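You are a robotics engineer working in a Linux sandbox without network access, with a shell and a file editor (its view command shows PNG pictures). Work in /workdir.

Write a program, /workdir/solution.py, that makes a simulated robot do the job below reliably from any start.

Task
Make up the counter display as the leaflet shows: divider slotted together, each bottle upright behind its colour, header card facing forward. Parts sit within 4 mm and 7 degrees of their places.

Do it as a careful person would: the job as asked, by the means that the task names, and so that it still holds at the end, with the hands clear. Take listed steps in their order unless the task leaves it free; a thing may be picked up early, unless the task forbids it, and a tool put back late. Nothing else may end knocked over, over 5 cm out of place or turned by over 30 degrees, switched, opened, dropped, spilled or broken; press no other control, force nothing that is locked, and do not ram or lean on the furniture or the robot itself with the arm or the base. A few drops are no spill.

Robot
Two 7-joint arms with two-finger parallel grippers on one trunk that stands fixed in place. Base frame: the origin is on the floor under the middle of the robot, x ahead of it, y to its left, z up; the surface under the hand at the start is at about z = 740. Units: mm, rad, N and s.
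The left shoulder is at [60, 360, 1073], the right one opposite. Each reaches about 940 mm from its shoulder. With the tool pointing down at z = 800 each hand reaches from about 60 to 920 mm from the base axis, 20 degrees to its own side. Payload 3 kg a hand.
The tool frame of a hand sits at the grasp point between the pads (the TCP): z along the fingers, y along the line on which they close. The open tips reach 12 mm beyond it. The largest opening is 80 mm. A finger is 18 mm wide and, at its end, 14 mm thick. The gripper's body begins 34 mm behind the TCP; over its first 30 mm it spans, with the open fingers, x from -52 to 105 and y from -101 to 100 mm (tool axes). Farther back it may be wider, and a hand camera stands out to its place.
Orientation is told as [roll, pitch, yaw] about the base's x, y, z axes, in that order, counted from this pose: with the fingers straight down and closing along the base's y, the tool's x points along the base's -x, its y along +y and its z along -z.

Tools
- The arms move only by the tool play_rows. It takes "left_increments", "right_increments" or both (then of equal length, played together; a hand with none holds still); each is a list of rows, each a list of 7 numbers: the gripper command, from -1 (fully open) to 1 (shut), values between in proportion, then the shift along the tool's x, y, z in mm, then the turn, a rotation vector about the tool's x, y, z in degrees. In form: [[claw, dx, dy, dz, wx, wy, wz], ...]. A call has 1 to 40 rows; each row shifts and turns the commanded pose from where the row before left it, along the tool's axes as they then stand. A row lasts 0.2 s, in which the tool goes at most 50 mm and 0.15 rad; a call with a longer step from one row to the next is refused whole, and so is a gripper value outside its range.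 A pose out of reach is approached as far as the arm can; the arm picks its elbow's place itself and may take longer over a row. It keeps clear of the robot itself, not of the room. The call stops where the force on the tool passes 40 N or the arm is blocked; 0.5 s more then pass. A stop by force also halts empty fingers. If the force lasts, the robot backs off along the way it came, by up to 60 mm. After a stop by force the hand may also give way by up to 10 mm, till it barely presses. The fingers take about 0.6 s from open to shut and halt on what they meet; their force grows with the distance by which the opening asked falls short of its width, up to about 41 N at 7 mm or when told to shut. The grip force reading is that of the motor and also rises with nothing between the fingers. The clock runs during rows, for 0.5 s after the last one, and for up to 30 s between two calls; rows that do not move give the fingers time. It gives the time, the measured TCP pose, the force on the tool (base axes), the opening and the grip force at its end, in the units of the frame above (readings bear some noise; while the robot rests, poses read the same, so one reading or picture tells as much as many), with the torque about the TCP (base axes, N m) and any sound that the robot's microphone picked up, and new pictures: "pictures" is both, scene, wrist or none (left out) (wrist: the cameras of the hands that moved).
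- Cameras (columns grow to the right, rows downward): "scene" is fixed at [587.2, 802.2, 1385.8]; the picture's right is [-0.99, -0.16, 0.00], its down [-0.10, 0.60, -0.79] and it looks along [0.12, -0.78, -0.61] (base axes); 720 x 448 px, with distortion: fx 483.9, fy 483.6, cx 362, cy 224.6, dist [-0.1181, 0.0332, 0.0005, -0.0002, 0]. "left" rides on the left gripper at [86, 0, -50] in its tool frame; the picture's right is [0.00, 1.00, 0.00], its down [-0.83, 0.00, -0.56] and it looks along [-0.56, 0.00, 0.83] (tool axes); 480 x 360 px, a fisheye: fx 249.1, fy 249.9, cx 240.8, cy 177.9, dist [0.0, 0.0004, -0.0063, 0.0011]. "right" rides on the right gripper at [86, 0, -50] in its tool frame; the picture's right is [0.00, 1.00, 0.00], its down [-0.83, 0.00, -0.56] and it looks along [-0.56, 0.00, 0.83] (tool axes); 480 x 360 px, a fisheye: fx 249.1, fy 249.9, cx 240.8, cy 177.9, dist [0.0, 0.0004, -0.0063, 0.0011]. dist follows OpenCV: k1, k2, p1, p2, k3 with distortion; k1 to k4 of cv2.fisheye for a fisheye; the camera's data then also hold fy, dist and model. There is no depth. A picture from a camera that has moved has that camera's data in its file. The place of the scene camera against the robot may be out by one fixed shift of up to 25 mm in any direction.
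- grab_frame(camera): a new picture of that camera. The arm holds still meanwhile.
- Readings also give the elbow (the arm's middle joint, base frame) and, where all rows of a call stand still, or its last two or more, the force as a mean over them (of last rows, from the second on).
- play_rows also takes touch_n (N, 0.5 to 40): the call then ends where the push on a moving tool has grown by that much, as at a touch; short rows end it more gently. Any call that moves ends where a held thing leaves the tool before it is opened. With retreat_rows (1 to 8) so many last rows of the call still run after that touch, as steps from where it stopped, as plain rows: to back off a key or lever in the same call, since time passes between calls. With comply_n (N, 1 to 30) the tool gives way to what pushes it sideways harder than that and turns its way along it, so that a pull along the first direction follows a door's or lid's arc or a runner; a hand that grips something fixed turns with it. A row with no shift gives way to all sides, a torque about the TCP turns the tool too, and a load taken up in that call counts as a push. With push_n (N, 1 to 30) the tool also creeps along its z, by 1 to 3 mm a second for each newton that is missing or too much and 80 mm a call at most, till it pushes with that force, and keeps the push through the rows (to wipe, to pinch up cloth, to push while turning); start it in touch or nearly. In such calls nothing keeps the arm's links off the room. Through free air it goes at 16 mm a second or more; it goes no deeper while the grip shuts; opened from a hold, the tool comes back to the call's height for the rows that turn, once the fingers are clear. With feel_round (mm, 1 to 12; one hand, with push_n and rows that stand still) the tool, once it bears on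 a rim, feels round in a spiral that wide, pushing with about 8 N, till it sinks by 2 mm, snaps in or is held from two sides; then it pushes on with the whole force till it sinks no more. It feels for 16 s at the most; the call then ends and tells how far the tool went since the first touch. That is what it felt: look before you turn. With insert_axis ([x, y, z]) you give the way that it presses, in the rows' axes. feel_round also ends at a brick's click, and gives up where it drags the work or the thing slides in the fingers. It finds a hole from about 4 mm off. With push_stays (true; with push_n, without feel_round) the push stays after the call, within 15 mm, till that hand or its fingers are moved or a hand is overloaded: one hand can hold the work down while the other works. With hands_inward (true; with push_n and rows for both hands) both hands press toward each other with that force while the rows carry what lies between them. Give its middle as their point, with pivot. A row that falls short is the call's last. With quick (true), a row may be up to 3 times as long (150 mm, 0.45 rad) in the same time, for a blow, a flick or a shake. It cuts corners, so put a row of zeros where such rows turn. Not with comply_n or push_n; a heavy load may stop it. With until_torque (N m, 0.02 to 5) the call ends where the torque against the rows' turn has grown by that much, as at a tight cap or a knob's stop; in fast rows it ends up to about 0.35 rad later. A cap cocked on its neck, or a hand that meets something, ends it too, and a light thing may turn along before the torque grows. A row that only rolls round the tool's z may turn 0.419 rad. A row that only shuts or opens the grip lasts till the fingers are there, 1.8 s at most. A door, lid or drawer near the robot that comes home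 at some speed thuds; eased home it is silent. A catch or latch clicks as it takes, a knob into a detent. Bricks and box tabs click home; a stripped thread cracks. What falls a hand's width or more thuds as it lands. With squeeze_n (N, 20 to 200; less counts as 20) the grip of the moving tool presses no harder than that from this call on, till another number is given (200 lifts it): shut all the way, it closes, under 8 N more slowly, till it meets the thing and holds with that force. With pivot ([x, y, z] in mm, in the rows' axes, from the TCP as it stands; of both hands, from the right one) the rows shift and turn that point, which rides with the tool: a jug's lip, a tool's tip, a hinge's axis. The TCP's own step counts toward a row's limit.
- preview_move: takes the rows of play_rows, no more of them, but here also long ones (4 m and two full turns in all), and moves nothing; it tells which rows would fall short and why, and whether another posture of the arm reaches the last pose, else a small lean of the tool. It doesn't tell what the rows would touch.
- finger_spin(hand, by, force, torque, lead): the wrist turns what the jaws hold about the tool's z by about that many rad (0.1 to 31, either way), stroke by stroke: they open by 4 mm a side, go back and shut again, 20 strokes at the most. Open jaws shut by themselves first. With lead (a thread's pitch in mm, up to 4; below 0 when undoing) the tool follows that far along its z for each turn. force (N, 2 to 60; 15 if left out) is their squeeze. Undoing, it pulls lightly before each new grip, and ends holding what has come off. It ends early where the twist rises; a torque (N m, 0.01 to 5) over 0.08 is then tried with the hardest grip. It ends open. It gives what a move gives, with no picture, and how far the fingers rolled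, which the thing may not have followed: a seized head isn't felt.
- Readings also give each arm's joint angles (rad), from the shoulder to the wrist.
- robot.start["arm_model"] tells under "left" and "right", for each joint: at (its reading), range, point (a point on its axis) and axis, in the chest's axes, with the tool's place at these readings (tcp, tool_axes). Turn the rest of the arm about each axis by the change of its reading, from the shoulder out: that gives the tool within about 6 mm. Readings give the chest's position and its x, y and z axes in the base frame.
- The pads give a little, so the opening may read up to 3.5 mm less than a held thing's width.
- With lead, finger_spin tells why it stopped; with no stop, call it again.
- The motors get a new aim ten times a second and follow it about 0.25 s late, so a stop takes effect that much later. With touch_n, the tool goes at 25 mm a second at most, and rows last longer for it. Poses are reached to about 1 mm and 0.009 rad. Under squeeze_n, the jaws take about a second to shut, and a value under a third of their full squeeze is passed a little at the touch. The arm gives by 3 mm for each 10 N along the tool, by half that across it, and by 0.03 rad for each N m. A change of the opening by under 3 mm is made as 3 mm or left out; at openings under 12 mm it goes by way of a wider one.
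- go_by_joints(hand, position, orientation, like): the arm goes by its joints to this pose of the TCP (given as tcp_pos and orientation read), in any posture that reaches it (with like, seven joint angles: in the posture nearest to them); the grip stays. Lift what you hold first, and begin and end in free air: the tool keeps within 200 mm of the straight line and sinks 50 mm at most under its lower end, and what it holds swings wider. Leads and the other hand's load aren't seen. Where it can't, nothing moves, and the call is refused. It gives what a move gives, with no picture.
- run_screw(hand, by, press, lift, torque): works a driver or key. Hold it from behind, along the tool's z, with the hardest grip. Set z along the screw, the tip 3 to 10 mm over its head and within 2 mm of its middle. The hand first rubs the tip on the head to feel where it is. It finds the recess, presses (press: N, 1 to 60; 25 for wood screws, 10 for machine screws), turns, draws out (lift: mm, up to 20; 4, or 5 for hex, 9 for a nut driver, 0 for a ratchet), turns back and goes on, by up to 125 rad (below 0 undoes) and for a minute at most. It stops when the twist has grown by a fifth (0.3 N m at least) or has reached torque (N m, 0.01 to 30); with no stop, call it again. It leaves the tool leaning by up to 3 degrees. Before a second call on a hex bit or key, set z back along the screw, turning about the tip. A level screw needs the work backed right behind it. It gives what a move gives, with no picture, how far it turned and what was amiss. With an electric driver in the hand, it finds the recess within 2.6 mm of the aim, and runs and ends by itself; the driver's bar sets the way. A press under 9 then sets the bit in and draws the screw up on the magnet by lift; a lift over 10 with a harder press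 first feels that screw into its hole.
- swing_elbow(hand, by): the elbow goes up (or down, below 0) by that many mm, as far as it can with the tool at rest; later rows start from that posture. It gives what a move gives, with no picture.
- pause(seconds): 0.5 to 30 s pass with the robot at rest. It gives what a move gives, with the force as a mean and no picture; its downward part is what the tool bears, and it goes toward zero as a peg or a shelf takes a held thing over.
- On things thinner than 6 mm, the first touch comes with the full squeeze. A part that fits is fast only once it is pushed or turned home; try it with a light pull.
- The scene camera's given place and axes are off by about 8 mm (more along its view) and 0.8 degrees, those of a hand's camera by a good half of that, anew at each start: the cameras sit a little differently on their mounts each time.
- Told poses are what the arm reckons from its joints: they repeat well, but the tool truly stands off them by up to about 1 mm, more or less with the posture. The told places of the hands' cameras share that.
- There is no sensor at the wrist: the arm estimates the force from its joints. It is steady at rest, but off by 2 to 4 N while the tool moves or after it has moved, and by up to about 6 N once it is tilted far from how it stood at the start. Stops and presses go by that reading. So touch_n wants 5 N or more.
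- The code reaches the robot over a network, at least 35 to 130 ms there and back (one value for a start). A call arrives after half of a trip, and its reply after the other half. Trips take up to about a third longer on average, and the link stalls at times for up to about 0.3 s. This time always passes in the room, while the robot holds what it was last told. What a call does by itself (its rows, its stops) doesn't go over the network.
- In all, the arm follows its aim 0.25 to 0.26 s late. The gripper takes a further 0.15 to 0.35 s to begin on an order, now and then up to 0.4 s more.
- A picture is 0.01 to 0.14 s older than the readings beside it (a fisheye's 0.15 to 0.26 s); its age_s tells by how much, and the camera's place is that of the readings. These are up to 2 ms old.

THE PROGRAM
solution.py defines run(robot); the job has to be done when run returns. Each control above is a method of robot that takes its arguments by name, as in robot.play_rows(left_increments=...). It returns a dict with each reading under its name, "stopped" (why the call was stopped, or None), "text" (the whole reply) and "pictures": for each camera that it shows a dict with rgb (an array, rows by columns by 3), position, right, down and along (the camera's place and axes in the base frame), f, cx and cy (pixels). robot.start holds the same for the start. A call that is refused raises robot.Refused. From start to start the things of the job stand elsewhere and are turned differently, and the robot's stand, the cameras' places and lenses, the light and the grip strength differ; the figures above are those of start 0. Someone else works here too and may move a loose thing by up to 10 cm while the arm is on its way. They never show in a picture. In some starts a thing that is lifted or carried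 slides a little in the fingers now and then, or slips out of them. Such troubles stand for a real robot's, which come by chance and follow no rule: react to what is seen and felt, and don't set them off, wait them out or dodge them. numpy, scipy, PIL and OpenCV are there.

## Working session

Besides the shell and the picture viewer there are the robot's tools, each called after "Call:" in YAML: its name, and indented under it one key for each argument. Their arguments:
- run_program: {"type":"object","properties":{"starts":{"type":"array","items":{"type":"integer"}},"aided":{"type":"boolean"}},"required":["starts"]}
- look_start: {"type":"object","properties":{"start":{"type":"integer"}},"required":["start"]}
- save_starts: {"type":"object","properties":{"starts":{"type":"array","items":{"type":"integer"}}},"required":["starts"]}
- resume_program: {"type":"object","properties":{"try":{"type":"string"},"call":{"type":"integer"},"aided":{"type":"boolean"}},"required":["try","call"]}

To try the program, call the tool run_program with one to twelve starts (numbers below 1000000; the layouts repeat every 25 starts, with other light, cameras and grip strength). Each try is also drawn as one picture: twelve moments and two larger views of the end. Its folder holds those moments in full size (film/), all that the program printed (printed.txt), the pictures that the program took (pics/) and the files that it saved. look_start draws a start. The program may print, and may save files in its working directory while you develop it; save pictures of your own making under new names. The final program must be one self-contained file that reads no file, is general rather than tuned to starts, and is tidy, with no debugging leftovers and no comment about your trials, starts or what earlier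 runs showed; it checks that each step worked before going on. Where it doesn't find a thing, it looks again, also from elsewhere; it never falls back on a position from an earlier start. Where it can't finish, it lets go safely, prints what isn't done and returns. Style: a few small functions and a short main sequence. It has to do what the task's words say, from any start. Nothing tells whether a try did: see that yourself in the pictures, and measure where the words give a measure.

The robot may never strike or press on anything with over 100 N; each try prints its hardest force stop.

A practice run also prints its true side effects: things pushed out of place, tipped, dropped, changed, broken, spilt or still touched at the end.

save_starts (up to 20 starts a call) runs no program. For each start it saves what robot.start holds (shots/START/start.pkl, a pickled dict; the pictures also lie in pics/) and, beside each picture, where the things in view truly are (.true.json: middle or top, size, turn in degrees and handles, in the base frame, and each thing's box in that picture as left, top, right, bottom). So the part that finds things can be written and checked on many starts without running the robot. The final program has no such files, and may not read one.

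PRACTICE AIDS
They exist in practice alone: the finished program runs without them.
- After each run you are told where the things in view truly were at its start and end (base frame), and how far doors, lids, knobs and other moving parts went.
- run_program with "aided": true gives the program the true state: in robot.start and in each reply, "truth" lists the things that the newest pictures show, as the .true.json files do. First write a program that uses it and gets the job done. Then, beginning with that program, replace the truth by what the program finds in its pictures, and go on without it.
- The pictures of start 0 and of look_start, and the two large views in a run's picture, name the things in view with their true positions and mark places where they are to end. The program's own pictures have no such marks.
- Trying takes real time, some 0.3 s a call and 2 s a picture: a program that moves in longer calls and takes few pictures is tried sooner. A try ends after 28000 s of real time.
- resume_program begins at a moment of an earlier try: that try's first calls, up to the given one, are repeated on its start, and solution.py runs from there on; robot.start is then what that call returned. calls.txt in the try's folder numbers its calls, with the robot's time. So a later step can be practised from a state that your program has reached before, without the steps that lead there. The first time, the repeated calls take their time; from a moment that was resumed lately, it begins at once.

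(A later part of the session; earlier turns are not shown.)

```bash
cd /workdir && cat src/p5*.py src/p6*.py
```

```text
# ---------------------------------------------------------------- what is where

class Holder:
    """The box or the stand: its pose, and the poses in its frame of the parts that are in it."""

    def __init__(self, name, shape, pattern):
        self.name, self.shape, self.pattern = name, shape, pattern
        self.place = self.home = self.settled = None
        self.parts, self.shifted = {}, False

    def contents(self, but=None):
        return [(CARDS.get(name, BOTTLE), self.place @ local) for name, local in self.parts.items() if name != but]

    def things(self, but=None):
        return [(self.shape, self.place)] * (self is not but) + self.contents(but)


class Bottle:
    def __init__(self, colour, place):
        self.colour, self.place = colour, place

    def middle(self):
        return self.place @ pose(z=57)


class Scene:
    """What is known of the table."""

    def __init__(self):
        self.box, self.stand = Holder('box', BOX, BOX_PATTERN), Holder('stand', STAND, STAND_PATTERN)
        self.stand.parts = {name: pose(0, y, 8) for name, y in zip(CARDS, SLOTS)}
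        self.bottles, self.misses, self.handled, self.homes = [], [], set(), {}
        self.labels = self.spots = self.fixtures = None

    def missing(self, colour):
        """How many bottles of this colour are neither in the box nor known to be on the table."""
        placed = [self.labels[cell[1]] for cell in self.box.parts if cell not in CARDS]
        return len(ROWS) - (placed + [bottle.colour for bottle in self.bottles]).count(colour)

    def loose(self, but=None):
        return [(BOTTLE, bottle.place) for bottle in self.bottles if bottle is not but]

    def things(self, but=None):
        """Everything as (shape, pose) pairs, but for one holder, part or bottle."""
        return self.box.things(but) + self.stand.things(but) + self.loose(but)

    def obstacles(self, but=None):
        return np.r_[cloud(self.things(but)), self.fixtures]


def cloud(things):
    """Points that stand for these (shape, pose) pairs as obstacles."""
    return np.concatenate([np.empty((0, 3)), *(apply(place, shape.points[::1 if shape is BOTTLE else 5])
                                               for shape, place in things)])


def crowding(room, places, obstacles):
    """How deep the obstacle points reach into the room at each of these poses."""
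    centres = places[..., :2, 3].reshape(-1, 2)
    near = obstacles[((obstacles[:, :2] > centres.min(0) - 190) & (obstacles[:, :2] < centres.max(0) + 190)).all(1)]
    local = (near - places[..., None, :3, 3]) @ places[..., :3, :3]
    return room.depth(local).max(-1, initial=0)


def trouble(arm, hands, obstacles, lift=0):
    """0 for hand poses that the arm reaches, also that much higher, without touching anything."""
    hands = np.asarray(hands)
    low_enough = obstacles[obstacles[:, 2] > hands[..., 2, 3].min() - 45]
    wrist_room = np.linalg.norm(low_enough - arm.wrist(hands)[..., None, :], axis=-1).min(-1, initial=70)
    return (np.maximum(arm.strain(hands), arm.strain(pose(z=lift) @ hands))
            + crowding(HAND_ROOM, hands, low_enough) + 70 - wrist_room)


def facing(arm, place):
    """This place, turned along the arm's bearing."""
    return pose(*place[:3, 3], yaw=arm.bearing(place))


def low_way(arm, scene, target):
    """Hand poses that take the load to the target, rising no sooner and no higher than the things in its way ask."""
    obstacles, height = scene.obstacles(), arm.aim[2, 3]
    level = np.array([arm.aim, *arm.way(arm.aim, at_height(target, height), 25)])
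    way = [arm.aim]
    for index in range(1, len(level)):
        for height in np.arange(height, 1060, 10):
            ahead = np.array([at_height(hand, height) for hand in level[index - 1:index + 2]])
            loads = ahead @ arm.in_hand
            lowest = min(apply(load, arm.load.points)[:, 2].min() for load in loads)
            if (lowest > TABLE + 8 and crowding(HAND_ROOM, ahead, obstacles).max() == 0
                    and crowding(LOAD_ROOMS[arm.load], loads, obstacles).max() == 0):
                break
        if index == len(level) - 1:
            height = max(height, target[2, 3])
        way += [at_height(way[-1], height)] * int(height > way[-1][2, 3] + 1) + [at_height(level[index], height)]
    return [arm.within_reach(hand) for hand in way[1:]] + [target]


def card_places(name):
    """The poses in the box that will do for this card."""
    return [PLACES[name]] if name == 'header' else [PLACES[name], PLACES[name] @ pose(yaw=180)]


def cell_places(row, column):
    """The poses of a bottle in a cell that put the fingers between its neighbours, the camera in front first."""
    return [pose(COLUMNS[column], ROWS[row], FLOOR, yaw=yaw) for yaw in (45, 135, -45, -135)]


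def jobs_at_box(scene, left, right):
    """For each arm, the hand poses in the box's frame that it still needs, as groups of equally good choices."""
    cards = [[place @ GRIPS[CARDS[name]] for place in (card_places(name) * 2)[:2]] for name in CARDS if name not in scene.box.parts]
    cells = [[place @ GRIPS[BOTTLE] for place in cell_places(row, column)[:2]] for row in (0, 1) for column in (0, 3)]
    return (left, np.array(cards), 120), (right, np.array(cells), 130)


def between(start, end, count=7):
    first, last = numbers(start), numbers(end)
    last[YAW] = first[YAW] + wrap(last[YAW] - first[YAW])
    return np.array([pose(*each) for each in np.linspace(first, last, count)])


WALL_GRIPS = [pose(x, y, z, yaw=yaw + turn) for turn in (0, 180) for x, y, z, yaw in (
    *((x, -49, 47, 0) for x in COLUMNS[[1, 2, 0, 3]]), *((x, y, 47, 90) for x in (-91, 91) for y in ROWS),
    *((x, 49, 63, 0) for x in COLUMNS))]


def box_drag(arms, start, end, obstacles):
    """An arm and a grip on a wall by which the box can be slid from start to end, or None."""
    way = between(start, end)
    squeezed = crowding(BOX_ROOM, way, obstacles)
    if squeezed.max() > squeezed[0] + 1:
        return None
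    for grip, arm in itertools.product(WALL_GRIPS, arms):
        hands = way @ grip
        if np.ptp(arm.twist(hands)) < 180 and arm.strain(hands).max() == 0 and trouble(arm, hands, obstacles, 130).max() == 0:
            return arm, grip
    return None


def plan_box(scene, left, right, obstacles):
    """The least move of the box after which both arms have reach and room to fill it.

    Gives the trouble that remains, the box's pose, and the arm and grip that slide it there (none: it stays).
    """
    needs, free = jobs_at_box(scene, left, right), [arm for arm in (left, right) if not arm.load]
    start = scene.box.place
    x, y, _, _, _, yaw = numbers(start)
    front = cloud([(BOX, scene.box.home), (STAND, scene.stand.home), *scene.loose()])[:, 0].min() - 40

    def remaining(box):
        return (sum(trouble(arm, box @ hands, obstacles, lift).min(1).max() for arm, hands, lift in needs)
                + max(front - apply(box, BOX.points[::20])[:, 0].min(), 0))

    best, least = (start, ()), remaining(start) - 4
    moves = grid(np.arange(-260, 21, 10), np.arange(-200, 201, 10), np.arange(-90, 91, 15))
    efforts = (np.hypot(*moves.T[:2]) + 0.8 * np.abs(moves[:, 2])) / 40
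    for effort, (dx, dy, turn) in zip(np.sort(efforts), moves[efforts.argsort()]):
        if effort >= least:
            break
        if max(np.hypot(x + dx - arm.shoulder[0], y + dy - arm.shoulder[1]) for arm in (left, right)) > 800:
            continue
        box = pose(x + dx, y + dy, TABLE, yaw=yaw + turn)
        if effort + sum(arm.strain(box @ hands).min(1).max() for arm, hands, _ in needs) < least:
            cost = effort + remaining(box)
            if cost < least and (drag := box_drag(free, start, box, obstacles)):
                best, least = (box, drag), cost
    log('plan', numbers(best[0] @ inverse(pose(x, y, TABLE)))[5] - yaw, (best[0] - start)[:2, 3], remaining(best[0]))  #D
    return remaining(best[0]), *best


def plan_stand(stand, left):
    """Where the stand has to be, drawn along its length, for the left arm to reach all that is in it."""
    grips = np.array([place @ GRIPS[HEADER] for place in (pose(0, SLOTS[4], 8), HEADER_ASIDE)])
    for pull in (0, *range(20, 220, 10)):
        place = stand.place @ pose(y=-pull)
        if left.strain(pose(z=120) @ place @ grips).max() <= (0 if pull else 5):
            break
    return place


def cap_grip(lean):
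    """The hand on a bottle's cap, leaning so far from its axis, with the fingertips clear of the bottle's shoulder."""
    angle = np.radians(abs(lean))
    return pose(z=81.5 + 12 * np.cos(angle) + 9 * np.sin(angle), pitch=lean)


def bottle_grip(arm, place, obstacles):
    """The best hand pose for a bottle at this pose, and its drawback: 0 for the best kind of grip without trouble.

    A standing bottle is best taken from above; for a far one the hand leans toward the robot. A lying one is best
    taken aslant from its tip, since it can then be stood up at once, and else from above.
    """
    if is_upright(place):
        options = [(lean / 100, facing(arm, place) @ pose(yaw=turn) @ cap_grip(lean)) for lean in range(0, 45, 5)
                   for turn in ((180, 165, 195, 150, 210) if lean else (0, 30, -30, 60, -60, 90, -90))]
    else:
        aslant = pose(z=1.5) @ place @ cap_grip(-45)
        options = [(2 * (abs(arm.twist(aslant)) > 110), aslant),
                   *((1, place @ pose(z=z, pitch=-90) @ pose(yaw=turn)) for z in (50, 25, 90) for turn in (0, 180))]
    drawbacks, hands = map(np.array, zip(*options))
    drawbacks = drawbacks + trouble(arm, hands, obstacles, 50)
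    return hands[drawbacks.argmin()], drawbacks.min()


def resting_places(arm, spot):
    """The poses on a spot that the load can be given: upright if the hold allows, else a bottle's tip toward the robot."""
    spot = facing(arm, pose(*spot, TABLE))
    if arm.in_hand[2, 2] > 0.5:
        return [spot @ pose(yaw=turn) for turn in (heading(arm.aim) - arm.bearing(arm.aim), 0, 180)]
    return [spot @ pose(yaw=turn) @ (LYING if arm.load is BOTTLE else FLAT) for turn in (180, 135, 225)]


def free_place(arm, scene, near, keep_from):
    """Where to put the load down, so that the hand has room now and a bottle is easily taken again later."""
    obstacles = scene.obstacles()
    footprints = KDTree(obstacles[:, :2])
    for spot in sorted(scene.spots, key=lambda spot: np.linalg.norm(spot - near[:2, 3])):
        if any(np.linalg.norm(spot - other[:2, 3]) < 220 for other in keep_from):
            continue
        for place in resting_places(arm, spot):
            if (footprints.query(apply(place, arm.load.points)[:, :2])[0].min() > 25
                    and trouble(arm, arm.holding(place), obstacles, 50) == 0
                    and (arm.load is not BOTTLE or bottle_grip(arm, place, obstacles)[1] == 0)):
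                return place
    raise Unfinished('there is no free spot on the table')

# ---------------------------------------------------------------- finding things

def over(arm, place, height, turn=0):
    """A pose from which the arm's camera looks down on this place."""
    return arm.within_reach(pose(*place[:2, 3], height, yaw=heading(place) + turn))


def locate(view, shape, place, blockers, free=ON_TABLE):
    """Fits a yellow or brown thing that stands near this pose. Gives the pose and how well its outline matches."""
    place = search_edges(view, shape, place, {X: 14, Y: 14, YAW: 4}, blockers, by_colour=True)
    place, quality = fit(view, shape, place, free, blockers, by_colour=True)
    return fit(view, shape, place, free, blockers)[0], quality


def reach(arm, scene, hand):
    """Takes the hand to this pose, keeping what it carries low over the table."""
    if arm.load and not arm.is_near(hand):
        arm.other.park()
        arm.go(*low_way(arm, scene, hand), step=25)
    else:
        arm.travel(hand)


def look_round(arm):
    """Views that cover the arm's half of the table."""
    views, turn = [], next(arm.glances)
    arm.open(80)
    for x, y in ((480, 330), (720, 330), (720, 100), (480, 100)):
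        arm.travel(pose(x, y * arm.outward, 1080, yaw=turn))
        views.append(arm.look())
    return views


def whole_table(views):
    return Plan(views, (280, -640), (1060, 660), 5)


def erase(views, things):
    for view, thing in itertools.product(views, things):
        view.erase(*thing)


def list_bottles(scene, views, yaws=()):
    """Notes the loose bottles that these views show, the clearest of each colour."""
    scene.bottles = []
    for colour, place in whole_table(views).bottles(yaws):
        if scene.missing(colour) and sum(apart(place, miss) < 25 for miss in scene.misses) < 2:
            scene.bottles.append(Bottle(colour, place))


def survey(left, right, scene):
    """Finds the stand, the box and the bottles, and calibrates both cameras on the box."""
    views = {arm: look_round(arm) for arm in (left, right)}
    all_views = views[left] + views[right]
    for holder in (scene.stand, scene.box):
        holder.place, score = whole_table(all_views).best(holder.pattern, np.arange(-180, 180, 4))
        log(holder.name, numbers(holder.place), score)  #D
        if score < 0.5:
            raise Setback(f'the {holder.name} is not in sight')
        erase(all_views, holder.things())
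    list_bottles(scene, all_views)
    first, second = (calibrate_camera(arm, scene, views[arm]) for arm in (right, left))
    if abs(heading(inverse(first) @ second)) > 90:
        raise Setback("the box's front can't be told from its back")
    list_bottles(scene, all_views)
    if len(scene.bottles) < 2:
        raise Setback('the bottles are not in sight')
    map_table(scene, all_views)
    search(left, scene, scene.stand)
    scene.box.home, scene.stand.home = scene.box.place, scene.stand.place


def map_table(scene, views):
    """Notes the fixtures, the spots where things can be put down, and where the bottles that aren't needed belong."""
    places = np.array([place[:2, 3] for _, place in scene.things()])
    (front, right), (back, left) = places.min(0), places.max(0)
    fixtures = whole_table(views).fixtures()
    scene.fixtures = fixtures[(fixtures[:, 0] > front + 100) & (BOX_ROOM.depth(apply(inverse(scene.box.place), fixtures)) < -25)]
    scene.spots = grid(np.arange(front, back, 15), np.arange(right - 40, left + 40, 15))
    scene.homes = {bottle.colour: bottle.place for bottle in scene.bottles if bottle.colour not in COLOURS}


def sight_box(views, box, blockers):
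    """Fits the box in view after view, each time from what the earlier ones have shown.

    Gives the summed quality of the sightings, the camera's mounting error, the box's pose and the misfit.
    """
    mount, misfit, sightings, qualities = np.eye(4), np.inf, {}, {}
    for view in views * 2:
        view.camera = view.told @ mount
        seen, qualities[view] = locate(view, BOX, box, blockers, range(6))
        points = view.outline(BOX, seen, blockers)[0][::4]
        sightings.pop(view, None)
        if qualities[view] > 0.8 and len(points) > 60:
            sightings[view] = view, points, view.project(apply(seen, points))
            mount, box, misfit = calibrate(list(sightings.values()), box)
    log('sight', np.array(list(qualities.values())), len(sightings))  #D
    return sum(qualities[view] for view in sightings), mount, box, misfit


def calibrate_camera(arm, scene, far_views):
    """Looks at the box from four sides to learn how the camera sits. Gives the box's pose, the right way round."""
    box, views = scene.box, []
    blockers = scene.things(but=box)
    for turn, side, height in ((100, 35, 890), (35, -35, 1040), (-35, 35, 890), (-100, -35, 1040)):
        hand = arm.within_reach(facing(arm, box.place) @ pose(z=height - TABLE, yaw=turn * arm.outward) @ pose(y=side))
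        if crowding(HAND_ROOM, hand, cloud(blockers)) > 0:
            hand[2, 3] = 940
        arm.travel(hand)
        views.append(arm.look())
    views = sorted(views, key=lambda view: -view.told[2, 3]) + far_views
    quality, mount, place, misfit = max((sight_box(views, box.place @ pose(yaw=turn), blockers) for turn in (0, 180)),
                                        key=lambda result: result[0])
    log('mount', numbers(mount), 'box', numbers(place), quality, misfit)  #D
    if quality < 4 or misfit > 1:
        raise Setback(f"the {arm.side} camera's pictures of the box don't agree")
    arm.mount, box.place = mount, place
    for view in views:
        view.camera = view.told @ mount
    return place


def measure(arm, scene, holder, view, place):
    """Where the view shows the box or the stand near this pose, and how sure that is."""
    holder.place, before = place, holder.place
    blockers = scene.things(but=holder) + arm.carried()
    holder.place = before
    place, _ = locate(view, holder.shape, place, blockers)
    return place, agreement(view, holder.shape, place, blockers)


def search(arm, scene, holder):
    """Looks for the box or the stand from high up, all round the place where it was last seen."""
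    views, (x, y, _, _, _, yaw) = [], numbers(holder.place)
    for turn in (0, 50, -50, 100, -100):
        arm.travel(over(arm, facing(arm, holder.place), 1060, turn))
        views.append(arm.look())
        views[-1].blockers += arm.carried()
        erase(views[-1:], [thing for other in (scene.box, scene.stand) if other is not holder for thing in other.things()])
        patch = Plan(views, (x - 260, y - 260), (x + 260, y + 260), 4)
        guesses = holder.place, patch.best(holder.pattern, yaw + np.arange(-45, 46, 3))[0]
        place, sureness = max((measure(arm, scene, holder, views[-1], guess) for guess in guesses), key=lambda seen: seen[1])
        log('search', holder.name, numbers(place)[[0, 1, 5]], sureness)  #D
        if sureness > 0.65:
            holder.place = place
            return
    raise Unfinished(f'the {holder.name} is not in sight')


def confirm(arm, scene, holder, hand):
    """Goes to this hand pose and measures the box or the stand from there. Gives the view."""
    for doubt in (0.55, 0):
        reach(arm, scene, hand)
        view, expected = arm.look(), holder.place
        place, sureness = measure(arm, scene, holder, view, expected)
        log('confirm', holder.name, numbers(place)[[0, 1, 5]], 'moved', numbers(inverse(expected) @ place)[[0, 1, 5]], sureness)  #D
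        if sureness >= doubt and apart(place, expected) < 7:
            holder.place = place
            return view
        search(arm, scene, holder)
        if apart(holder.place, expected) > 5:
            break
    raise Setback(f'the {holder.name} is not where it was')


def find_card(arm, scene, holder, name, spot, turn, spans):
    """Measures a card in the box or the stand from above a spot in its frame. Tells whether it is there."""
    shape = CARDS[name]
    arm.open(80)
    for glance in (0, 20, -20):
        hand = over(arm, holder.place @ holder.parts[name] @ spot, 1030 if shape is HEADER else 940, turn + glance)
        view, expected = confirm(arm, scene, holder, hand), holder.place @ holder.parts[name]
        blockers = scene.things(but=name)
        place, quality = fit(view, shape, search_edges(view, shape, expected, spans, blockers), sorted({Y, *spans}), blockers)
        log('find_card', name, numbers(inverse(holder.place) @ place), quality)  #D
        if quality > 0.45:
            if abs((inverse(expected) @ place)[0, 3]) < 2.5:
                place = shifted(place, [X], -(inverse(expected) @ place)[0, 3])
            holder.parts[name] = inverse(holder.place) @ place
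            return True
    return False


def find_fallen(arm, scene, name):
    """Looks for a strip that lies flat on the table. Gives it as a thing of its own, with its top toward -y."""
    shape = CARDS[name]
    corners = zip(apply(FLAT, shape.low), apply(FLAT, shape.high))
    strip = Holder(name, Blocks(*(np.transpose(pair).ravel() for pair in corners)), flat_pattern(shape))
    views = look_round(arm)
    erase(views, scene.things())
    strip.place, score = whole_table(views).best(strip.pattern, np.arange(0, 180, 5))
    log('fallen', numbers(strip.place), score)  #D
    if shape is HEADER or score < 0.5:
        raise Setback(f'the {name} was dropped and does not lie where it can be picked up')
    view = confirm(arm, scene, strip, over(arm, facing(arm, strip.place), 900))
    log('sides', [fit(view, strip.shape, strip.place @ pose(yaw=turn), ON_TABLE, scene.things())[1] for turn in (0, 180)])  #D
    strip.place = max((fit(view, strip.shape, strip.place @ pose(yaw=turn), ON_TABLE, scene.things()) for turn in (0, 180)),
                      key=lambda result: result[1])[0]
    return strip


def read_labels(arms, scene):
    """The colours on the box's front, from its -x end."""
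    patches = [grid(x + np.arange(-12, 13, 3), [-51.5], np.arange(33, 42, 2)) for x in COLUMNS]
    hues = [np.empty((0, 2))] * len(patches)
    for turn in (0, 35, -35, 60, -60):
        hand = scene.box.place @ pose(y=-50, yaw=90 + turn) @ pose(-60, 0, 200)
        arm = min(arms, key=lambda arm: arm.strain(hand))
        view = confirm(arm, scene, scene.box, arm.within_reach(hand))
        for index, patch in enumerate(patches):
            points = apply(scene.box.place, patch)
            points = points[view.sees(points, scene.things())]
            if len(points):
                hues[index] = np.r_[hues[index], hue_of(sample(view.smooth, view.project(points)[None])[0])]
        if min(map(len, hues)) > 15:
            seen = [np.median(each, axis=0) for each in hues]
            log('labels', np.array(seen).ravel() * 100)  #D
            return min(itertools.permutations(COLOURS),
                       key=lambda order: np.square(np.subtract(seen, [HUES[colour] for colour in order])).sum())
    raise Unfinished("the colours on the box can't be read")


def find_bottles(arm, scene):
    """Looks over the table anew for the loose bottles, standing or lying."""
    views = look_round(arm)
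    erase(views, scene.box.things() + scene.stand.things())
    list_bottles(scene, views, range(0, 360, 15))


def measure_bottle(view, colour, place, blockers, span):
    """Where the view shows a bottle near this pose, and how well it matches (0 if the colour is another)."""
    spans = {X: span, Y: span} if is_upright(place) else {Y: span, Z: span, ROLL: span * 0.7}
    for share in (1, 0.3):
        place = search_edges(view, BOTTLE, place, {axis: share * limit for axis, limit in spans.items()}, blockers)
    place, quality = fit(view, BOTTLE, place, list(spans), blockers)
    log('  bottle', colour, place[:2, 3], quality, view.share(colour, apply(place, ring(10, 88))))  #D
    return place, quality * (view.share(colour, apply(place, ring(10, 88))) > 0.6)


def find_bottle(arm, scene, bottle, hand):
    """Measures a loose bottle from this hand pose."""
    arm.travel(hand)
    view, guesses = arm.look(), [bottle.place]
    if not is_upright(bottle.place):
        guesses.append(bottle.middle() @ pose(roll=180) @ pose(z=-57))
    place, quality = max((measure_bottle(view, bottle.colour, guess, scene.things(but=bottle), 14) for guess in guesses),
                         key=lambda result: result[1])
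    if quality < 0.42:
        scene.misses.append(bottle.place)
        find_bottles(arm, scene)
        raise Setback(f'a {bottle.colour} bottle is not where it was')
    bottle.place = place


def is_filled(arm, scene, cell):
    """Whether a bottle of the right colour is seen to stand in this cell."""
    box = scene.box
    arm.open(48)
    for height in (45, 100):
        view = confirm(arm, scene, box, box.place @ box.parts[cell] @ GRIPS[BOTTLE] @ pose(z=height))
        expected = box.place @ box.parts[cell]
        place, quality = measure_bottle(view, scene.labels[cell[1]], expected, scene.things(but=cell), 4)
        if quality > 0.35 and apart(place, expected) < 5:
            return True
    return False
```

```bash
cd /workdir && cat src/p7*.py; cat harness.txt build.py ed.py lg
```

```text
# ---------------------------------------------------------------- handling

def close_on(arm, hand, thickness):
    """Comes down along the fingers onto this pose and grips something that thick."""
    start, gap = arm.aim, 40 * (1 - arm.claw)
    arm.go(hand @ pose(z=(inverse(hand) @ start)[2, 3]), step=15)
    if arm.move(hand, step=10, touch_n=8):
        arm.open(0)
        if max(thickness - 4, 1) < arm.gap < thickness + 1.5:
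            return
        arm.open(gap)
    arm.go(start, step=15)
    raise Setback('a grip missed')


def let_go(arm, gap, clearance):
    arm.open(gap)
    arm.load = None
    arm.go(arm.aim @ pose(z=clearance), step=12)


def set_down(arm, scene, near, keep_from=()):
    """Lowers the load onto the free spot nearest to one place and well away from others. Gives its pose there."""
    place, gap = free_place(arm, scene, near, keep_from), arm.gap
    log('set down', numbers(arm.holding(place)))  #D
    reach(arm, scene, pose(z=14) @ arm.holding(place))
    arm.move(pose(z=-6) @ arm.holding(place), step=2, touch_n=5)
    let_go(arm, gap + 21, 45)
    return place


# ---------------------------------------------------------------- the box and the stand

def grip_holder(arm, scene, holder, grip, thickness):
    """Grips what is at this pose in the frame of the box or the stand, after a last look from just above it."""
    arm.open(thickness + 19)
    confirm(arm, scene, holder, holder.place @ grip @ pose(z=35))
    close_on(arm, holder.place @ grip, thickness)


def slide(arm, scene, holder, goal, grip, thickness):
    """Slides the box or the stand over the table."""
    confirm(arm, scene, holder, over(arm, holder.place, 945, heading(grip)))
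    grip_holder(arm, scene, holder, grip, thickness)
    arm.move(*(between(holder.place, goal)[1:] @ grip), step=14)
    place = arm.pose @ inverse(grip)
    holder.place, holder.shifted = pose(*place[:2, 3], TABLE, yaw=heading(place)), True
    let_go(arm, thickness + 19, 35)
    confirm(arm, scene, holder, over(arm, holder.place, 945, heading(grip)))


def place_box(left, right, scene):
    """Slides the box to where both arms can work in it, after taking bottles out of its way."""
    stand = scene.stand
    on_stand = [(STAND, pose()), (HEADER, HEADER_ASIDE), *((CARDS[name], local) for name, local in stand.parts.items())]
    stand_things = [(shape, base @ local) for shape, local in on_stand for base in (stand.place, plan_stand(stand, left))]
    for cleared in range(4):
        remaining, place, drag = plan_box(scene, left, right, np.r_[cloud(scene.loose() + stand_things), scene.fixtures])
        if remaining < 6 or cleared == 3 or right.load:
            break
        bottle = min(scene.bottles, key=lambda each: apart(each.place, place))
        move_bottle(right, scene, bottle, bottle.place, keep_from=[place])
    if drag:
        slide(drag[0], scene, scene.box, place, drag[1], 3)
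    scene.box.settled = scene.box.place


def keep_box_in_reach(left, right, scene):
    if apart(scene.box.place, scene.box.settled) > 15:
        place_box(left, right, scene)


def pull_stand(arm, scene):
    """Draws the stand toward the arm, if the header is out of reach."""
    goal = plan_stand(scene.stand, arm)
    if apart(goal, scene.stand.place) > 10:
        slide(arm, scene, scene.stand, goal, pose(0, SLOTS[0], 48), 3)


def stand_back(arm, scene):
    """Slides the empty stand back to where it stood."""
    if scene.stand.shifted and apart(scene.stand.place, scene.stand.home) > 25:
        slide(arm, scene, scene.stand, scene.stand.home, pose(0, SLOTS[0], 26), 19)


# ---------------------------------------------------------------- the cards

def take_card(arm, scene, name):
    stand, shape = scene.stand, CARDS[name]
    if not find_card(arm, scene, stand, name, pose(-20 if shape is HEADER else 10, -15), 45, {X: 8, ROLL: 3}):
        del stand.parts[name]
        raise Setback(f'the {name} is not in its slot')
    grip_holder(arm, scene, stand, stand.parts[name] @ GRIPS[shape], 3)
    x, _, z, _, pitch, _ = numbers(inverse(arm.pose) @ stand.place @ stand.parts[name])
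    arm.load, arm.in_hand = shape, pose(x, 0, z, pitch=pitch)


def header_aside(arm, scene):
    """Slides the header along its slot, out of the way of the hand that takes the strips."""
    stand = scene.stand
    if 'header' not in stand.parts:
        raise Unfinished('the header is not in its slot')
    take_card(arm, scene, 'header')
    lifted, aside = pose(0, SLOTS[4], 15), HEADER_ASIDE @ pose(z=1, roll=-1)
    way = lifted @ pose(stand.parts['header'][0, 3]), lifted @ pose(-80), aside
    arm.move(*(arm.holding(stand.place @ local) for local in way), step=8)
    released, expected = arm.pose @ arm.in_hand, stand.place
    let_go(arm, 22, 35)
    stand.parts['header'] = HEADER_ASIDE @ pose(roll=-2)
    search(arm, scene, stand)
    if apart(stand.place, expected) > 5:
        stand.parts['header'], stand.shifted = inverse(stand.place) @ released, True
        raise Setback('the stand moved along with the header')


def pinch_flat(arm, scene, strip):
    """Takes a strip that lies flat by its long edges, with a light grip."""
    shape = CARDS[strip.name]
    turns = [pose(yaw=turn) for turn in (0, 180)]
    grips = np.array([turn @ pose(x, 0, 12) for turn in turns for x in ((-21, -28) if shape is SHORT else (22, -22))])
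    troubles = trouble(arm, strip.place @ grips, scene.obstacles(), 60)
    log('pinch', troubles)  #D
    if troubles.min() > 12:
        raise Unfinished(f'the {strip.name} was dropped where the hand has no room')
    grip = grips[troubles.argmin()]
    arm.open(76)
    confirm(arm, scene, strip, strip.place @ grip @ pose(z=70))
    arm.go(strip.place @ grip @ pose(z=8), step=15)
    arm.move(strip.place @ grip @ pose(z=-5), step=1, touch_n=5)
    arm.go(arm.aim @ pose(z=0.5))
    arm.open(0, squeeze_n=20)
    if not 54 < arm.gap < 60:
        let_go(arm, 76, 60)
        raise Setback('a grip missed')
    arm.load, arm.in_hand = shape, inverse(grip) @ FLAT @ pose(yaw=heading(grip))


def turn_upright(arm, scene):
    """Has the other hand take the flat strip by its end and turn it upright, and takes it back from above."""
    helper, shape = arm.other, arm.load
    end = pose(shape.half_length - 4, 0, 12, pitch=90) @ pose(yaw=180)
    meeting = pose(520, 60 * arm.outward, 1010, yaw=-90 * arm.outward)
    reach(arm, scene, meeting)
    hand, upright = arm.pose @ arm.in_hand @ end, meeting @ inverse(GRIPS[shape])
    helper.open(24)
    helper.go(hand @ pose(z=200), hand @ pose(z=45))
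    try:
        close_on(helper, hand, 3)
        helper.load, helper.in_hand = shape, inverse(end)
        let_go(arm, 80, 130)
        helper.go(helper.holding(upright), step=20)
        arm.open(22, squeeze_n=200)
        close_on(arm, meeting, 3)
        arm.load, arm.in_hand = shape, inverse(GRIPS[shape])
    finally:
        let_go(helper, 24, 45)
        helper.go(helper.aim @ pose(z=180))
        helper.park()


def card_in_hand(arm, view):
    """Measures how the held card sits between the fingers; a short strip also by its lower corner against the table."""
    place = search_edges(view, arm.load, arm.pose @ arm.in_hand, {Y: 3, YAW: 1.5})
    place, quality = fit(view, arm.load, place, (Y, YAW))
    if arm.load is SHORT:
        offsets = np.arange(-9, 9, 0.1)
        warmth = sample(view.warmth, view.project(apply(place, grid(offsets - SHORT.half_length, [0], [0])))[None])[0]
        rise = warmth[10:] - warmth[:-10]
        log('corner', offsets[5 + rise.argmax()], rise.max(), warmth[0], warmth[-1])  #D
        if warmth[0] < -0.1 and rise.max() > 0.25:
            place = place @ pose(offsets[5 + rise.argmax()])
    log('card_in_hand', numbers(inverse(arm.pose) @ place), quality)  #D
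    arm.in_hand = inverse(arm.pose) @ place


def card_from_side(arm, scene):
    """Has the other hand's camera measure how the held card has slid or turned between the fingers."""
    box, helper, (x, y) = scene.box, arm.other, scene.box.place[:2, 3]
    hands = [pose(x, y, TABLE + 110 + GRIPS[arm.load][2, 3] * 1.25, yaw=yaw) for yaw in (0, 180)]
    reach(arm, scene, arm.within_reach(min(hands, key=lambda hand: abs(arm.twist(hand)))))
    helper.go(pose(x, y + 270 * helper.outward, 1020, pitch=-30, yaw=-90 * helper.outward))
    view = helper.look()
    helper.park()
    view.blockers.append((hand_in_view(arm.gap), arm.pose))
    seen, sureness = measure(helper, scene, box, view, box.place)
    if sureness > 0.55:
        view.camera = box.place @ inverse(seen) @ view.camera
    guesses = (search_edges(view, arm.load, arm.pose @ pose(pitch=pitch) @ arm.in_hand, {X: 10, Z: 14, PITCH: 3})
               for pitch in range(-30, 31, 5))
    place, quality = max((fit(view, arm.load, guess, (X, Z, PITCH)) for guess in guesses), key=lambda result: result[1])
    log('from side', numbers(inverse(box.place) @ seen), sureness, numbers(arm.in_hand), numbers(inverse(arm.pose) @ place), quality)  #D
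    if quality > 0.5 and np.abs(apply(place, arm.load.points) - apply(arm.pose @ arm.in_hand, arm.load.points)).max() > 5:
        arm.in_hand = inverse(arm.pose) @ place


# Ways into the box as (x, y, z, pitch) of a card's leading lower corner, counted from where it ends. That corner dips
# in first and finds its wall. A short strip straddles the long one beside its notch until it is in, so that this
# can't fall. The header finds the box's raised back.
WAYS_IN = {LONG: [(-5, 0, 54, 4), (-5, 0, 39, 4), (5.5, 0, 39, 4), (5.3, 0, 39, 0), (4.5, 0, 33, 0), (4, 0, 3, 0)],
           SHORT: [(0, 9, 61, 4), (0, 9, 50, 4), (-2.5, 9, 48, 4), (-2.5, 9, 43, 4), (3.5, 9, 43, 4), (3.3, 9, 43, 0),
                   (2.3, 9, 35, 0), (2, 0, 35, 0), (2, 0, 3, 0)],
           HEADER: [(-4.5, -2.5, 64, 2), (-4.5, -2.5, 49, 2), (-4.5, 3.5, 49, 2), (-4.5, 3, 42, 2), (3.5, 2.5, 42, 2),
                    (3, 2.5, 42, 0), (1.5, 1, 35, 0), (1, 0.5, 3, 0)]}

# Where a card is held, counted from its place, for the camera to have a good view of it and of the box.
CARD_LOOKOUTS = {LONG: pose(-55, 0, 80), SHORT: pose(-40, 0, 75), HEADER: pose(0, 35, 85)}


def aim_card(arm, scene, local):
    """Measures the box, the held card and, for a short strip, the long one in one picture. Gives the card's goal."""
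    box = scene.box
    view = confirm(arm, scene, box, arm.within_reach(arm.holding(box.place @ local @ CARD_LOOKOUTS[arm.load])))
    card_in_hand(arm, view)
    if arm.load is not SHORT:
        return box.place @ local
    expected, blockers = box.place @ PLACES['long strip'], scene.things(but='long strip') + arm.carried()
    place, quality = fit(view, LONG, search_edges(view, LONG, expected, {Y: 3}, blockers), ON_TABLE, blockers)
    log('long', numbers(inverse(expected) @ place), quality)  #D
    if quality < 0.4:
        raise Setback("the long strip doesn't stand")
    seen = inverse(box.place) @ place @ inverse(PLACES['long strip']) @ local
    return box.place @ pose(*(seen - local)[:2, 3].clip(-1.5, 1.5)) @ local


def lower_card(arm, place):
    """Lowers the held card into the box. Tells whether it came down to the floor."""
    end = np.sign(GRIPS[arm.load][0, 3])
    corner = pose(end * arm.load.half_length)
    way = [arm.holding(place @ corner @ pose(end * x, y, z, pitch=end * pitch) @ inverse(corner))
           for x, y, z, pitch in WAYS_IN[arm.load]]
    arm.go(at_height(way[0], arm.aim[2, 3]), pose(z=15) @ way[0], step=15)
    snap(arm)  #D
    if arm.move(*way, step=4, touch_n=11 if arm.load is HEADER else 7):
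        arm.move(pose(z=-9) @ way[-1], step=1.5, touch_n=5)
    log('seated', numbers(inverse(place) @ arm.pose @ arm.in_hand))  #D
    return (inverse(place) @ arm.pose @ arm.in_hand)[2, 3] < 9


def tilt_between_fingers(arm):
    view, upright = arm.look(), arm.pose @ arm.in_hand
    place, quality = fit(view, LONG, search_edges(view, LONG, upright, {ROLL: 4}), (ROLL, YAW))
    log('tilt', numbers(inverse(upright) @ place)[ROLL], quality)  #D
    return numbers(inverse(upright) @ place)[ROLL]


def stand_free(arm):
    """Lets the long strip come to rest between barely open fingers, until it is seen to stand still."""
    for _ in range(4):
        arm.open(4)
        arm.robot.pause(seconds=2)
        arm.open(8)
        if all(abs(tilt_between_fingers(arm)) < 1 for _ in range(3)):
            return
        arm.open(0)


def easiest(arm, scene, places, grip):
    """Of these poses in the box, the one at which the hand has the most reach and room."""
    obstacles = np.r_[cloud(scene.stand.things() + scene.loose()), scene.fixtures]
    hands = scene.box.place @ np.array(places) @ grip
    return places[(trouble(arm, hands, obstacles, 130) + np.arange(len(places)) / 100).argmin()]


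def insert_card(arm, scene, name):
    """Lowers the held card into its place. Where it is blocked, looks how it is held and tries a little aside."""
    box, shape = scene.box, CARDS[name]
    local = easiest(arm, scene, card_places(name), GRIPS[shape])
    for x, y in ((0, 0), (0, 0), (2.5, 1), (-2.5, 1), (0, -1)):
        place = aim_card(arm, scene, local) @ pose(x, y * (shape is HEADER))
        box.parts[name] = local
        if lower_card(arm, place):
            if shape is LONG:
                stand_free(arm)
            return let_go(arm, 16, 35)
        del box.parts[name]
        arm.go(pose(z=TABLE + 85 - (arm.pose @ arm.in_hand)[2, 3]) @ arm.aim, step=4)
        card_from_side(arm, scene)
    raise Unfinished(f"the {name} doesn't go in")


def put_card(arm, scene, name):
    """Takes a card from the stand, or from where it has fallen, lowers it into the box and checks that it is there."""
    box = scene.box
    if not box.parts:
        keep_box_in_reach(arm, arm.other, scene)
    if name in scene.stand.parts:
        take_card(arm, scene, name)
        arm.go(pose(z=30) @ arm.aim, step=10)
        del scene.stand.parts[name]
    elif not arm.load and name not in box.parts:
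        pinch_flat(arm, scene, find_fallen(arm, scene, name))
    if arm.load and arm.in_hand[2, 2] < 0.5:
        turn_upright(arm, scene)
    if arm.load:
        insert_card(arm, scene, name)
    turn = 45 if arm.twist(box.place @ box.parts[name]) < 0 else -45
    spot = inverse(box.parts[name]) @ pose(yaw=heading(box.parts[name]))
    if not find_card(arm, scene, box, name, spot, turn, {X: 3, Y: 4, YAW: 2}):
        del box.parts[name]
        raise Setback(f"the {name} isn't in its place")


# ---------------------------------------------------------------- the bottles

def grip_bottle(arm, scene, bottle):
    """Grips a loose bottle, after a last look from just above it."""
    arm.open(48)
    find_bottle(arm, scene, bottle, over(arm, facing(arm, bottle.middle()), 930, 30 * (len(scene.misses) % 2)))
    hand, drawback = bottle_grip(arm, bottle.place, scene.obstacles(but=bottle))
    log('bottle grip', numbers(hand), drawback)  #D
    if drawback > 16:
        raise Unfinished(f'a {bottle.colour} bottle is out of reach or leaves the hand no room')
    expected = bottle.place
    thickness = 28.8 if (inverse(expected) @ hand)[2, 3] > 80 else 40
    arm.open(thickness + 19.2)
    find_bottle(arm, scene, bottle, hand @ pose(z=45))
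    if apart(bottle.place, expected) > 8:
        raise Setback('a bottle is not where it was')
    close_on(arm, bottle.place @ inverse(expected) @ hand, thickness)
    if is_upright(expected):
        expected = pose(*expected[:3, 3], yaw=heading(hand))
    arm.load, arm.in_hand = BOTTLE, inverse(hand) @ expected
    scene.bottles.remove(bottle)
    scene.handled.add(bottle.colour)


def move_bottle(arm, scene, bottle, near, keep_from):
    grip_bottle(arm, scene, bottle)
    bottle.place = set_down(arm, scene, near, keep_from)
    scene.bottles.append(bottle)


def stand_up(arm, scene, bottle):
    """Stands up a bottle that lies, after moving the neighbours that leave the hand no room."""
    for other in sorted(scene.bottles, key=lambda each: apart(each.middle(), bottle.middle()))[1:5]:
        if bottle_grip(arm, bottle.place, scene.obstacles(but=bottle))[1] < 3:
            break
        if is_upright(other.place) and apart(other.middle(), bottle.middle()) < 170:
            move_bottle(arm, scene, other, other.place, keep_from=[bottle.middle(), scene.box.place])
    for _ in range(2):
        if not is_upright(bottle.place):
            move_bottle(arm, scene, bottle, bottle.middle(), keep_from=[scene.box.place])


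def nearest_bottle(scene, colour):
    """The distance from the box of the nearest loose bottle of this colour, and that bottle."""
    return min(((apart(each.place, scene.box.place), each) for each in scene.bottles if each.colour == colour),
               key=lambda pair: pair[0], default=(np.inf, None))


def take_bottle(arm, scene, colour):
    """Takes a loose bottle of this colour so that it hangs straight below the hand. Any that have fallen are stood up."""
    if any(scene.missing(each) for each in COLOURS):
        find_bottles(arm, scene)
    for bottle in [each for each in scene.bottles if not is_upright(each.place)]:
        stand_up(arm, scene, bottle)
    _, bottle = nearest_bottle(scene, colour)
    if bottle is None:
        raise Setback(f'no {colour} bottle is in sight')
    grip_bottle(arm, scene, bottle)
    if not is_upright(arm.in_hand):
        bottle.place = set_down(arm, scene, bottle.place, keep_from=[scene.box.place])
        scene.bottles.append(bottle)
        grip_bottle(arm, scene, bottle)


def bottle_in_hand(arm, view):
    place = search_edges(view, BOTTLE, arm.pose @ arm.in_hand, {X: 3, Y: 2})
    place, quality = fit(view, BOTTLE, place, (X, Y))
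    full, q2 = fit(view, BOTTLE, place, (X, Y, Z, ROLL, PITCH))  #D
    log('bottle_in_hand', numbers(inverse(arm.pose) @ place), quality, numbers(inverse(place) @ full), q2)  #D
    arm.in_hand = inverse(arm.pose) @ place


def insert_bottle(arm, scene, cell):
    """Lowers the held bottle into its cell. Where it is blocked, it is stood on the table, to be gripped afresh."""
    box = scene.box
    local = easiest(arm, scene, cell_places(*cell), GRIPS[BOTTLE])
    for height in (130, 70):
        bottle_in_hand(arm, confirm(arm, scene, box, arm.holding(box.place @ local @ pose(z=height))))
    place, box.parts[cell] = box.place @ local, local
    if arm.move(*(arm.holding(place @ pose(z=z)) for z in (63, 4)), step=5, touch_n=7):
        arm.move(arm.holding(place @ pose(z=-5)), step=2, touch_n=5)
    log('seated', numbers(inverse(place) @ arm.pose @ arm.in_hand))  #D
    if (inverse(place) @ arm.pose @ arm.in_hand)[2, 3] < 12:
        return let_go(arm, 40, 45)
    del box.parts[cell]
    arm.go(arm.holding(place @ pose(z=130)), step=10)
    set_down(arm, scene, box.place, keep_from=[box.place])
    raise Setback("a bottle doesn't go in")


def put_bottle(arm, scene, cell):
    """Stands a bottle of the colour that the label asks for in this cell, and checks that it is there."""
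    box = scene.box
    if len(box.parts) < len(CARDS):
        keep_box_in_reach(arm.other, arm, scene)
    if cell not in box.parts:
        if not arm.load:
            take_bottle(arm, scene, scene.labels[cell[1]])
        insert_bottle(arm, scene, cell)
    if not is_filled(arm, scene, cell):
        del box.parts[cell]
        raise Setback("a bottle isn't in its cell")


def fill_row(arm, scene, row):
    """Fills a row, each time with the bottle that has the shortest way."""
    find_bottles(arm, scene)
    while cells := [(row, column) for column in range(len(COLUMNS)) if (row, column) not in scene.box.parts]:
        persist(put_bottle, arm, scene, min(cells, key=lambda cell: nearest_bottle(scene, scene.labels[cell[1]])[0]))


def bottles_back(arm, scene):
    """Puts back a bottle that isn't needed, if it had to be moved."""
    for bottle in list(scene.bottles):
        home = scene.homes.get(bottle.colour, bottle.place)
        if bottle.colour in scene.handled and apart(bottle.place, home) > 25:
            move_bottle(arm, scene, bottle, home, keep_from=[])


# ---------------------------------------------------------------- the job

def persist(step, *arguments):
    """Does a step, anew after each setback."""
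    for _ in range(6):
        try:
            return step(*arguments)
        except Setback as setback:
            reason = setback
            log('SETBACK', setback)  #D
    raise Unfinished(reason)


def make_up_display(left, right, scene):
    persist(survey, left, right, scene)
    persist(place_box, left, right, scene)
    persist(pull_stand, left, scene)
    scene.labels = persist(read_labels, (left, right), scene)
    log(scene.labels)  #D
    persist(header_aside, left, scene)
    for name in ('long strip', 'short strip 1', 'short strip 2', 'short strip 3'):
        persist(put_card, left, scene, name)
    for row in range(len(ROWS)):
        fill_row(right, scene, row)
    persist(put_card, left, scene, 'header')


def clear_away(arm, scene):
    if arm.load:
        set_down(arm, scene, arm.pose, keep_from=[scene.box.place])
    arm.park()


def attempt(robot, step, *arguments):
    """Does a step, and says what kept it from its end."""
    try:
        step(*arguments)
    except (Unfinished, Setback, robot.Refused) as reason:
        print(f'Stopped: {reason}.')
        log('STOPPED', reason)  #D


def report(scene):
    cards = [f'the {name}' for name in CARDS if name not in scene.box.parts]
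    bottles = len(ROWS) * len(COLUMNS) - sum(part not in CARDS for part in scene.box.parts)
    left_out = cards + [f'{bottles} of the bottles'] * (bottles > 0)
    print(f'Not in the display: {", ".join(left_out)}.' if left_out else 'The display is made up.')


def run(robot):
    left, right, scene = Arm(robot, 'left'), Arm(robot, 'right'), Scene()
    left.other, right.other = right, left
    attempt(robot, make_up_display, left, right, scene)
    for arm in sorted((left, right), key=lambda arm: arm.load is None):
        attempt(robot, clear_away, arm, scene)
    attempt(robot, persist, stand_back, left, scene)
    attempt(robot, persist, bottles_back, right, scene)
    for arm in (left, right):
        attempt(robot, arm.park)
    report(scene)

# ======== dev harness
import pickle as _pickle, traceback as _tb, time as _time
np.set_printoptions(suppress=True, linewidth=250, precision=2)
_LOG = []
_REC = None
def _fmt(a):
    if isinstance(a, (float, np.floating)): return '%.2f' % a
    if isinstance(a, np.ndarray): return '[' + ' '.join('%.1f' % v if abs(v) >= 1 or a.ndim == 1 and len(a) in (2, 3, 6) else '%.2f' % v for v in a.ravel()) + ']'
    if isinstance(a, (list, tuple)): return '(' + ' '.join(_fmt(v) for v in a) + ')'
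    return str(a)
def log(*a):
    _LOG.append('%d %s' % (len(_REC.calls) if _REC else 0, ' '.join(_fmt(v) for v in a)))
def snap(arm):
    arm.robot.grab_frame(camera=arm.side)
    log('snap')
def _pack(reply):
    r = dict(reply); r.pop('text', None) if not r.get('stopped') else None
    r['pictures'] = {k: {**p, 'rgb': cv2.imencode('.png', p['rgb'], [cv2.IMWRITE_PNG_COMPRESSION, 1])[1].tobytes()} for k, p in (r.get('pictures') or {}).items()}
    return r
def _unpack(r):
    r = dict(r)
    r['pictures'] = {k: {**p, 'rgb': cv2.imdecode(np.frombuffer(p['rgb'], np.uint8), 1)} for k, p in r['pictures'].items()}
    return r
class _End(BaseException):
    pass
class _Recorder:
    def __init__(self, robot, old=None, upto=0):
        self.robot, self.old, self.upto, self.calls = robot, old, upto, []
        self.Refused = robot.Refused if robot else type('Refused', (Exception,), {})
        self.start = _unpack(old['start']) if old else robot.start
    def __getattr__(self, name):
        def call(**kw):
            n = len(self.calls)
            if n < self.upto:
                c = self.old['calls'][n]
                assert c[0] == name, (n, c[0], name)
                self.calls.append(c)
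                reply = _unpack(c[2])
            else:
                if self.robot is None: raise _End()
                reply = getattr(self.robot, name)(**kw)
                self.calls.append((name, kw, _pack(reply)))
            if 'ound' in reply.get('text', '') and 'sound' in reply.get('text', '').lower(): log('SOUND', [l for l in reply['text'].split('\n') if 'sound' in l.lower()])
            return reply
        return call
_run = run
def run(robot):
    global _REC
    old = _pickle.load(open(_REPLAY[0], 'rb')) if _REPLAY else None
    _REC = _Recorder(robot, old, _REPLAY[1] if _REPLAY else 0)
    t0 = _time.process_time()
    try:
        _run(_REC)
    except Exception:
        log(_tb.format_exc()); print(_tb.format_exc()[-60:])
    finally:
        log('cpu', _time.process_time() - t0)
        open('log.txt', 'w').write('\n'.join(_LOG) + '\n')
        _pickle.dump({'start': _pack(_REC.start), 'calls': _REC.calls}, open('rec.pkl', 'wb'))
import sys,glob
src=''.join(open(f).read() for f in sorted(glob.glob('/workdir/src/p*.py')))
rp=(f'/workdir/runs/{sys.argv[1]}/rec.pkl',int(sys.argv[2])) if len(sys.argv)>2 else None
open('/workdir/solution.py','w').write(src+open('/workdir/harness.txt').read()+f'_REPLAY = {rp!r}\n')
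compile(open('/workdir/solution.py').read(),'s','exec')
def sub(f,a,b,cnt=1):
    f='/workdir/src/'+f; s=open(f).read(); assert a in s,(f,a); open(f,'w').write(s.replace(a,b,cnt))
def cut(f,a,b,new):
    f='/workdir/src/'+f; s=open(f).read(); i=s.index(a); j=s.index(b,i) if b else len(s); open(f,'w').write(s[:i]+new+s[j:])
P1,P2,P3,P4,P5,P6,P7='p1_geom.py p2_shapes.py p3_vision.py p4_arm.py p5_plan.py p6_find.py p7_job.py'.split()
#!/bin/bash
# lg run from to [all]
f=$(ls -d /workdir/runs/$1* | head -1)/log.txt
awk -v a=${2:-0} -v b=${3:-9999} '$1+0>=a && $1+0<=b' $f | if [ -n "$4" ]; then cat; else grep -v -e '^[0-9]*   [lr] .* $' -e 'snap$' -e 'changed by as much'; fi | sed -e 's/stopped in row \([0-9]*\) ([a-z ]*): the force on the tool changed.*/TOUCH \1/' | cut -c1-${W:-170}
```

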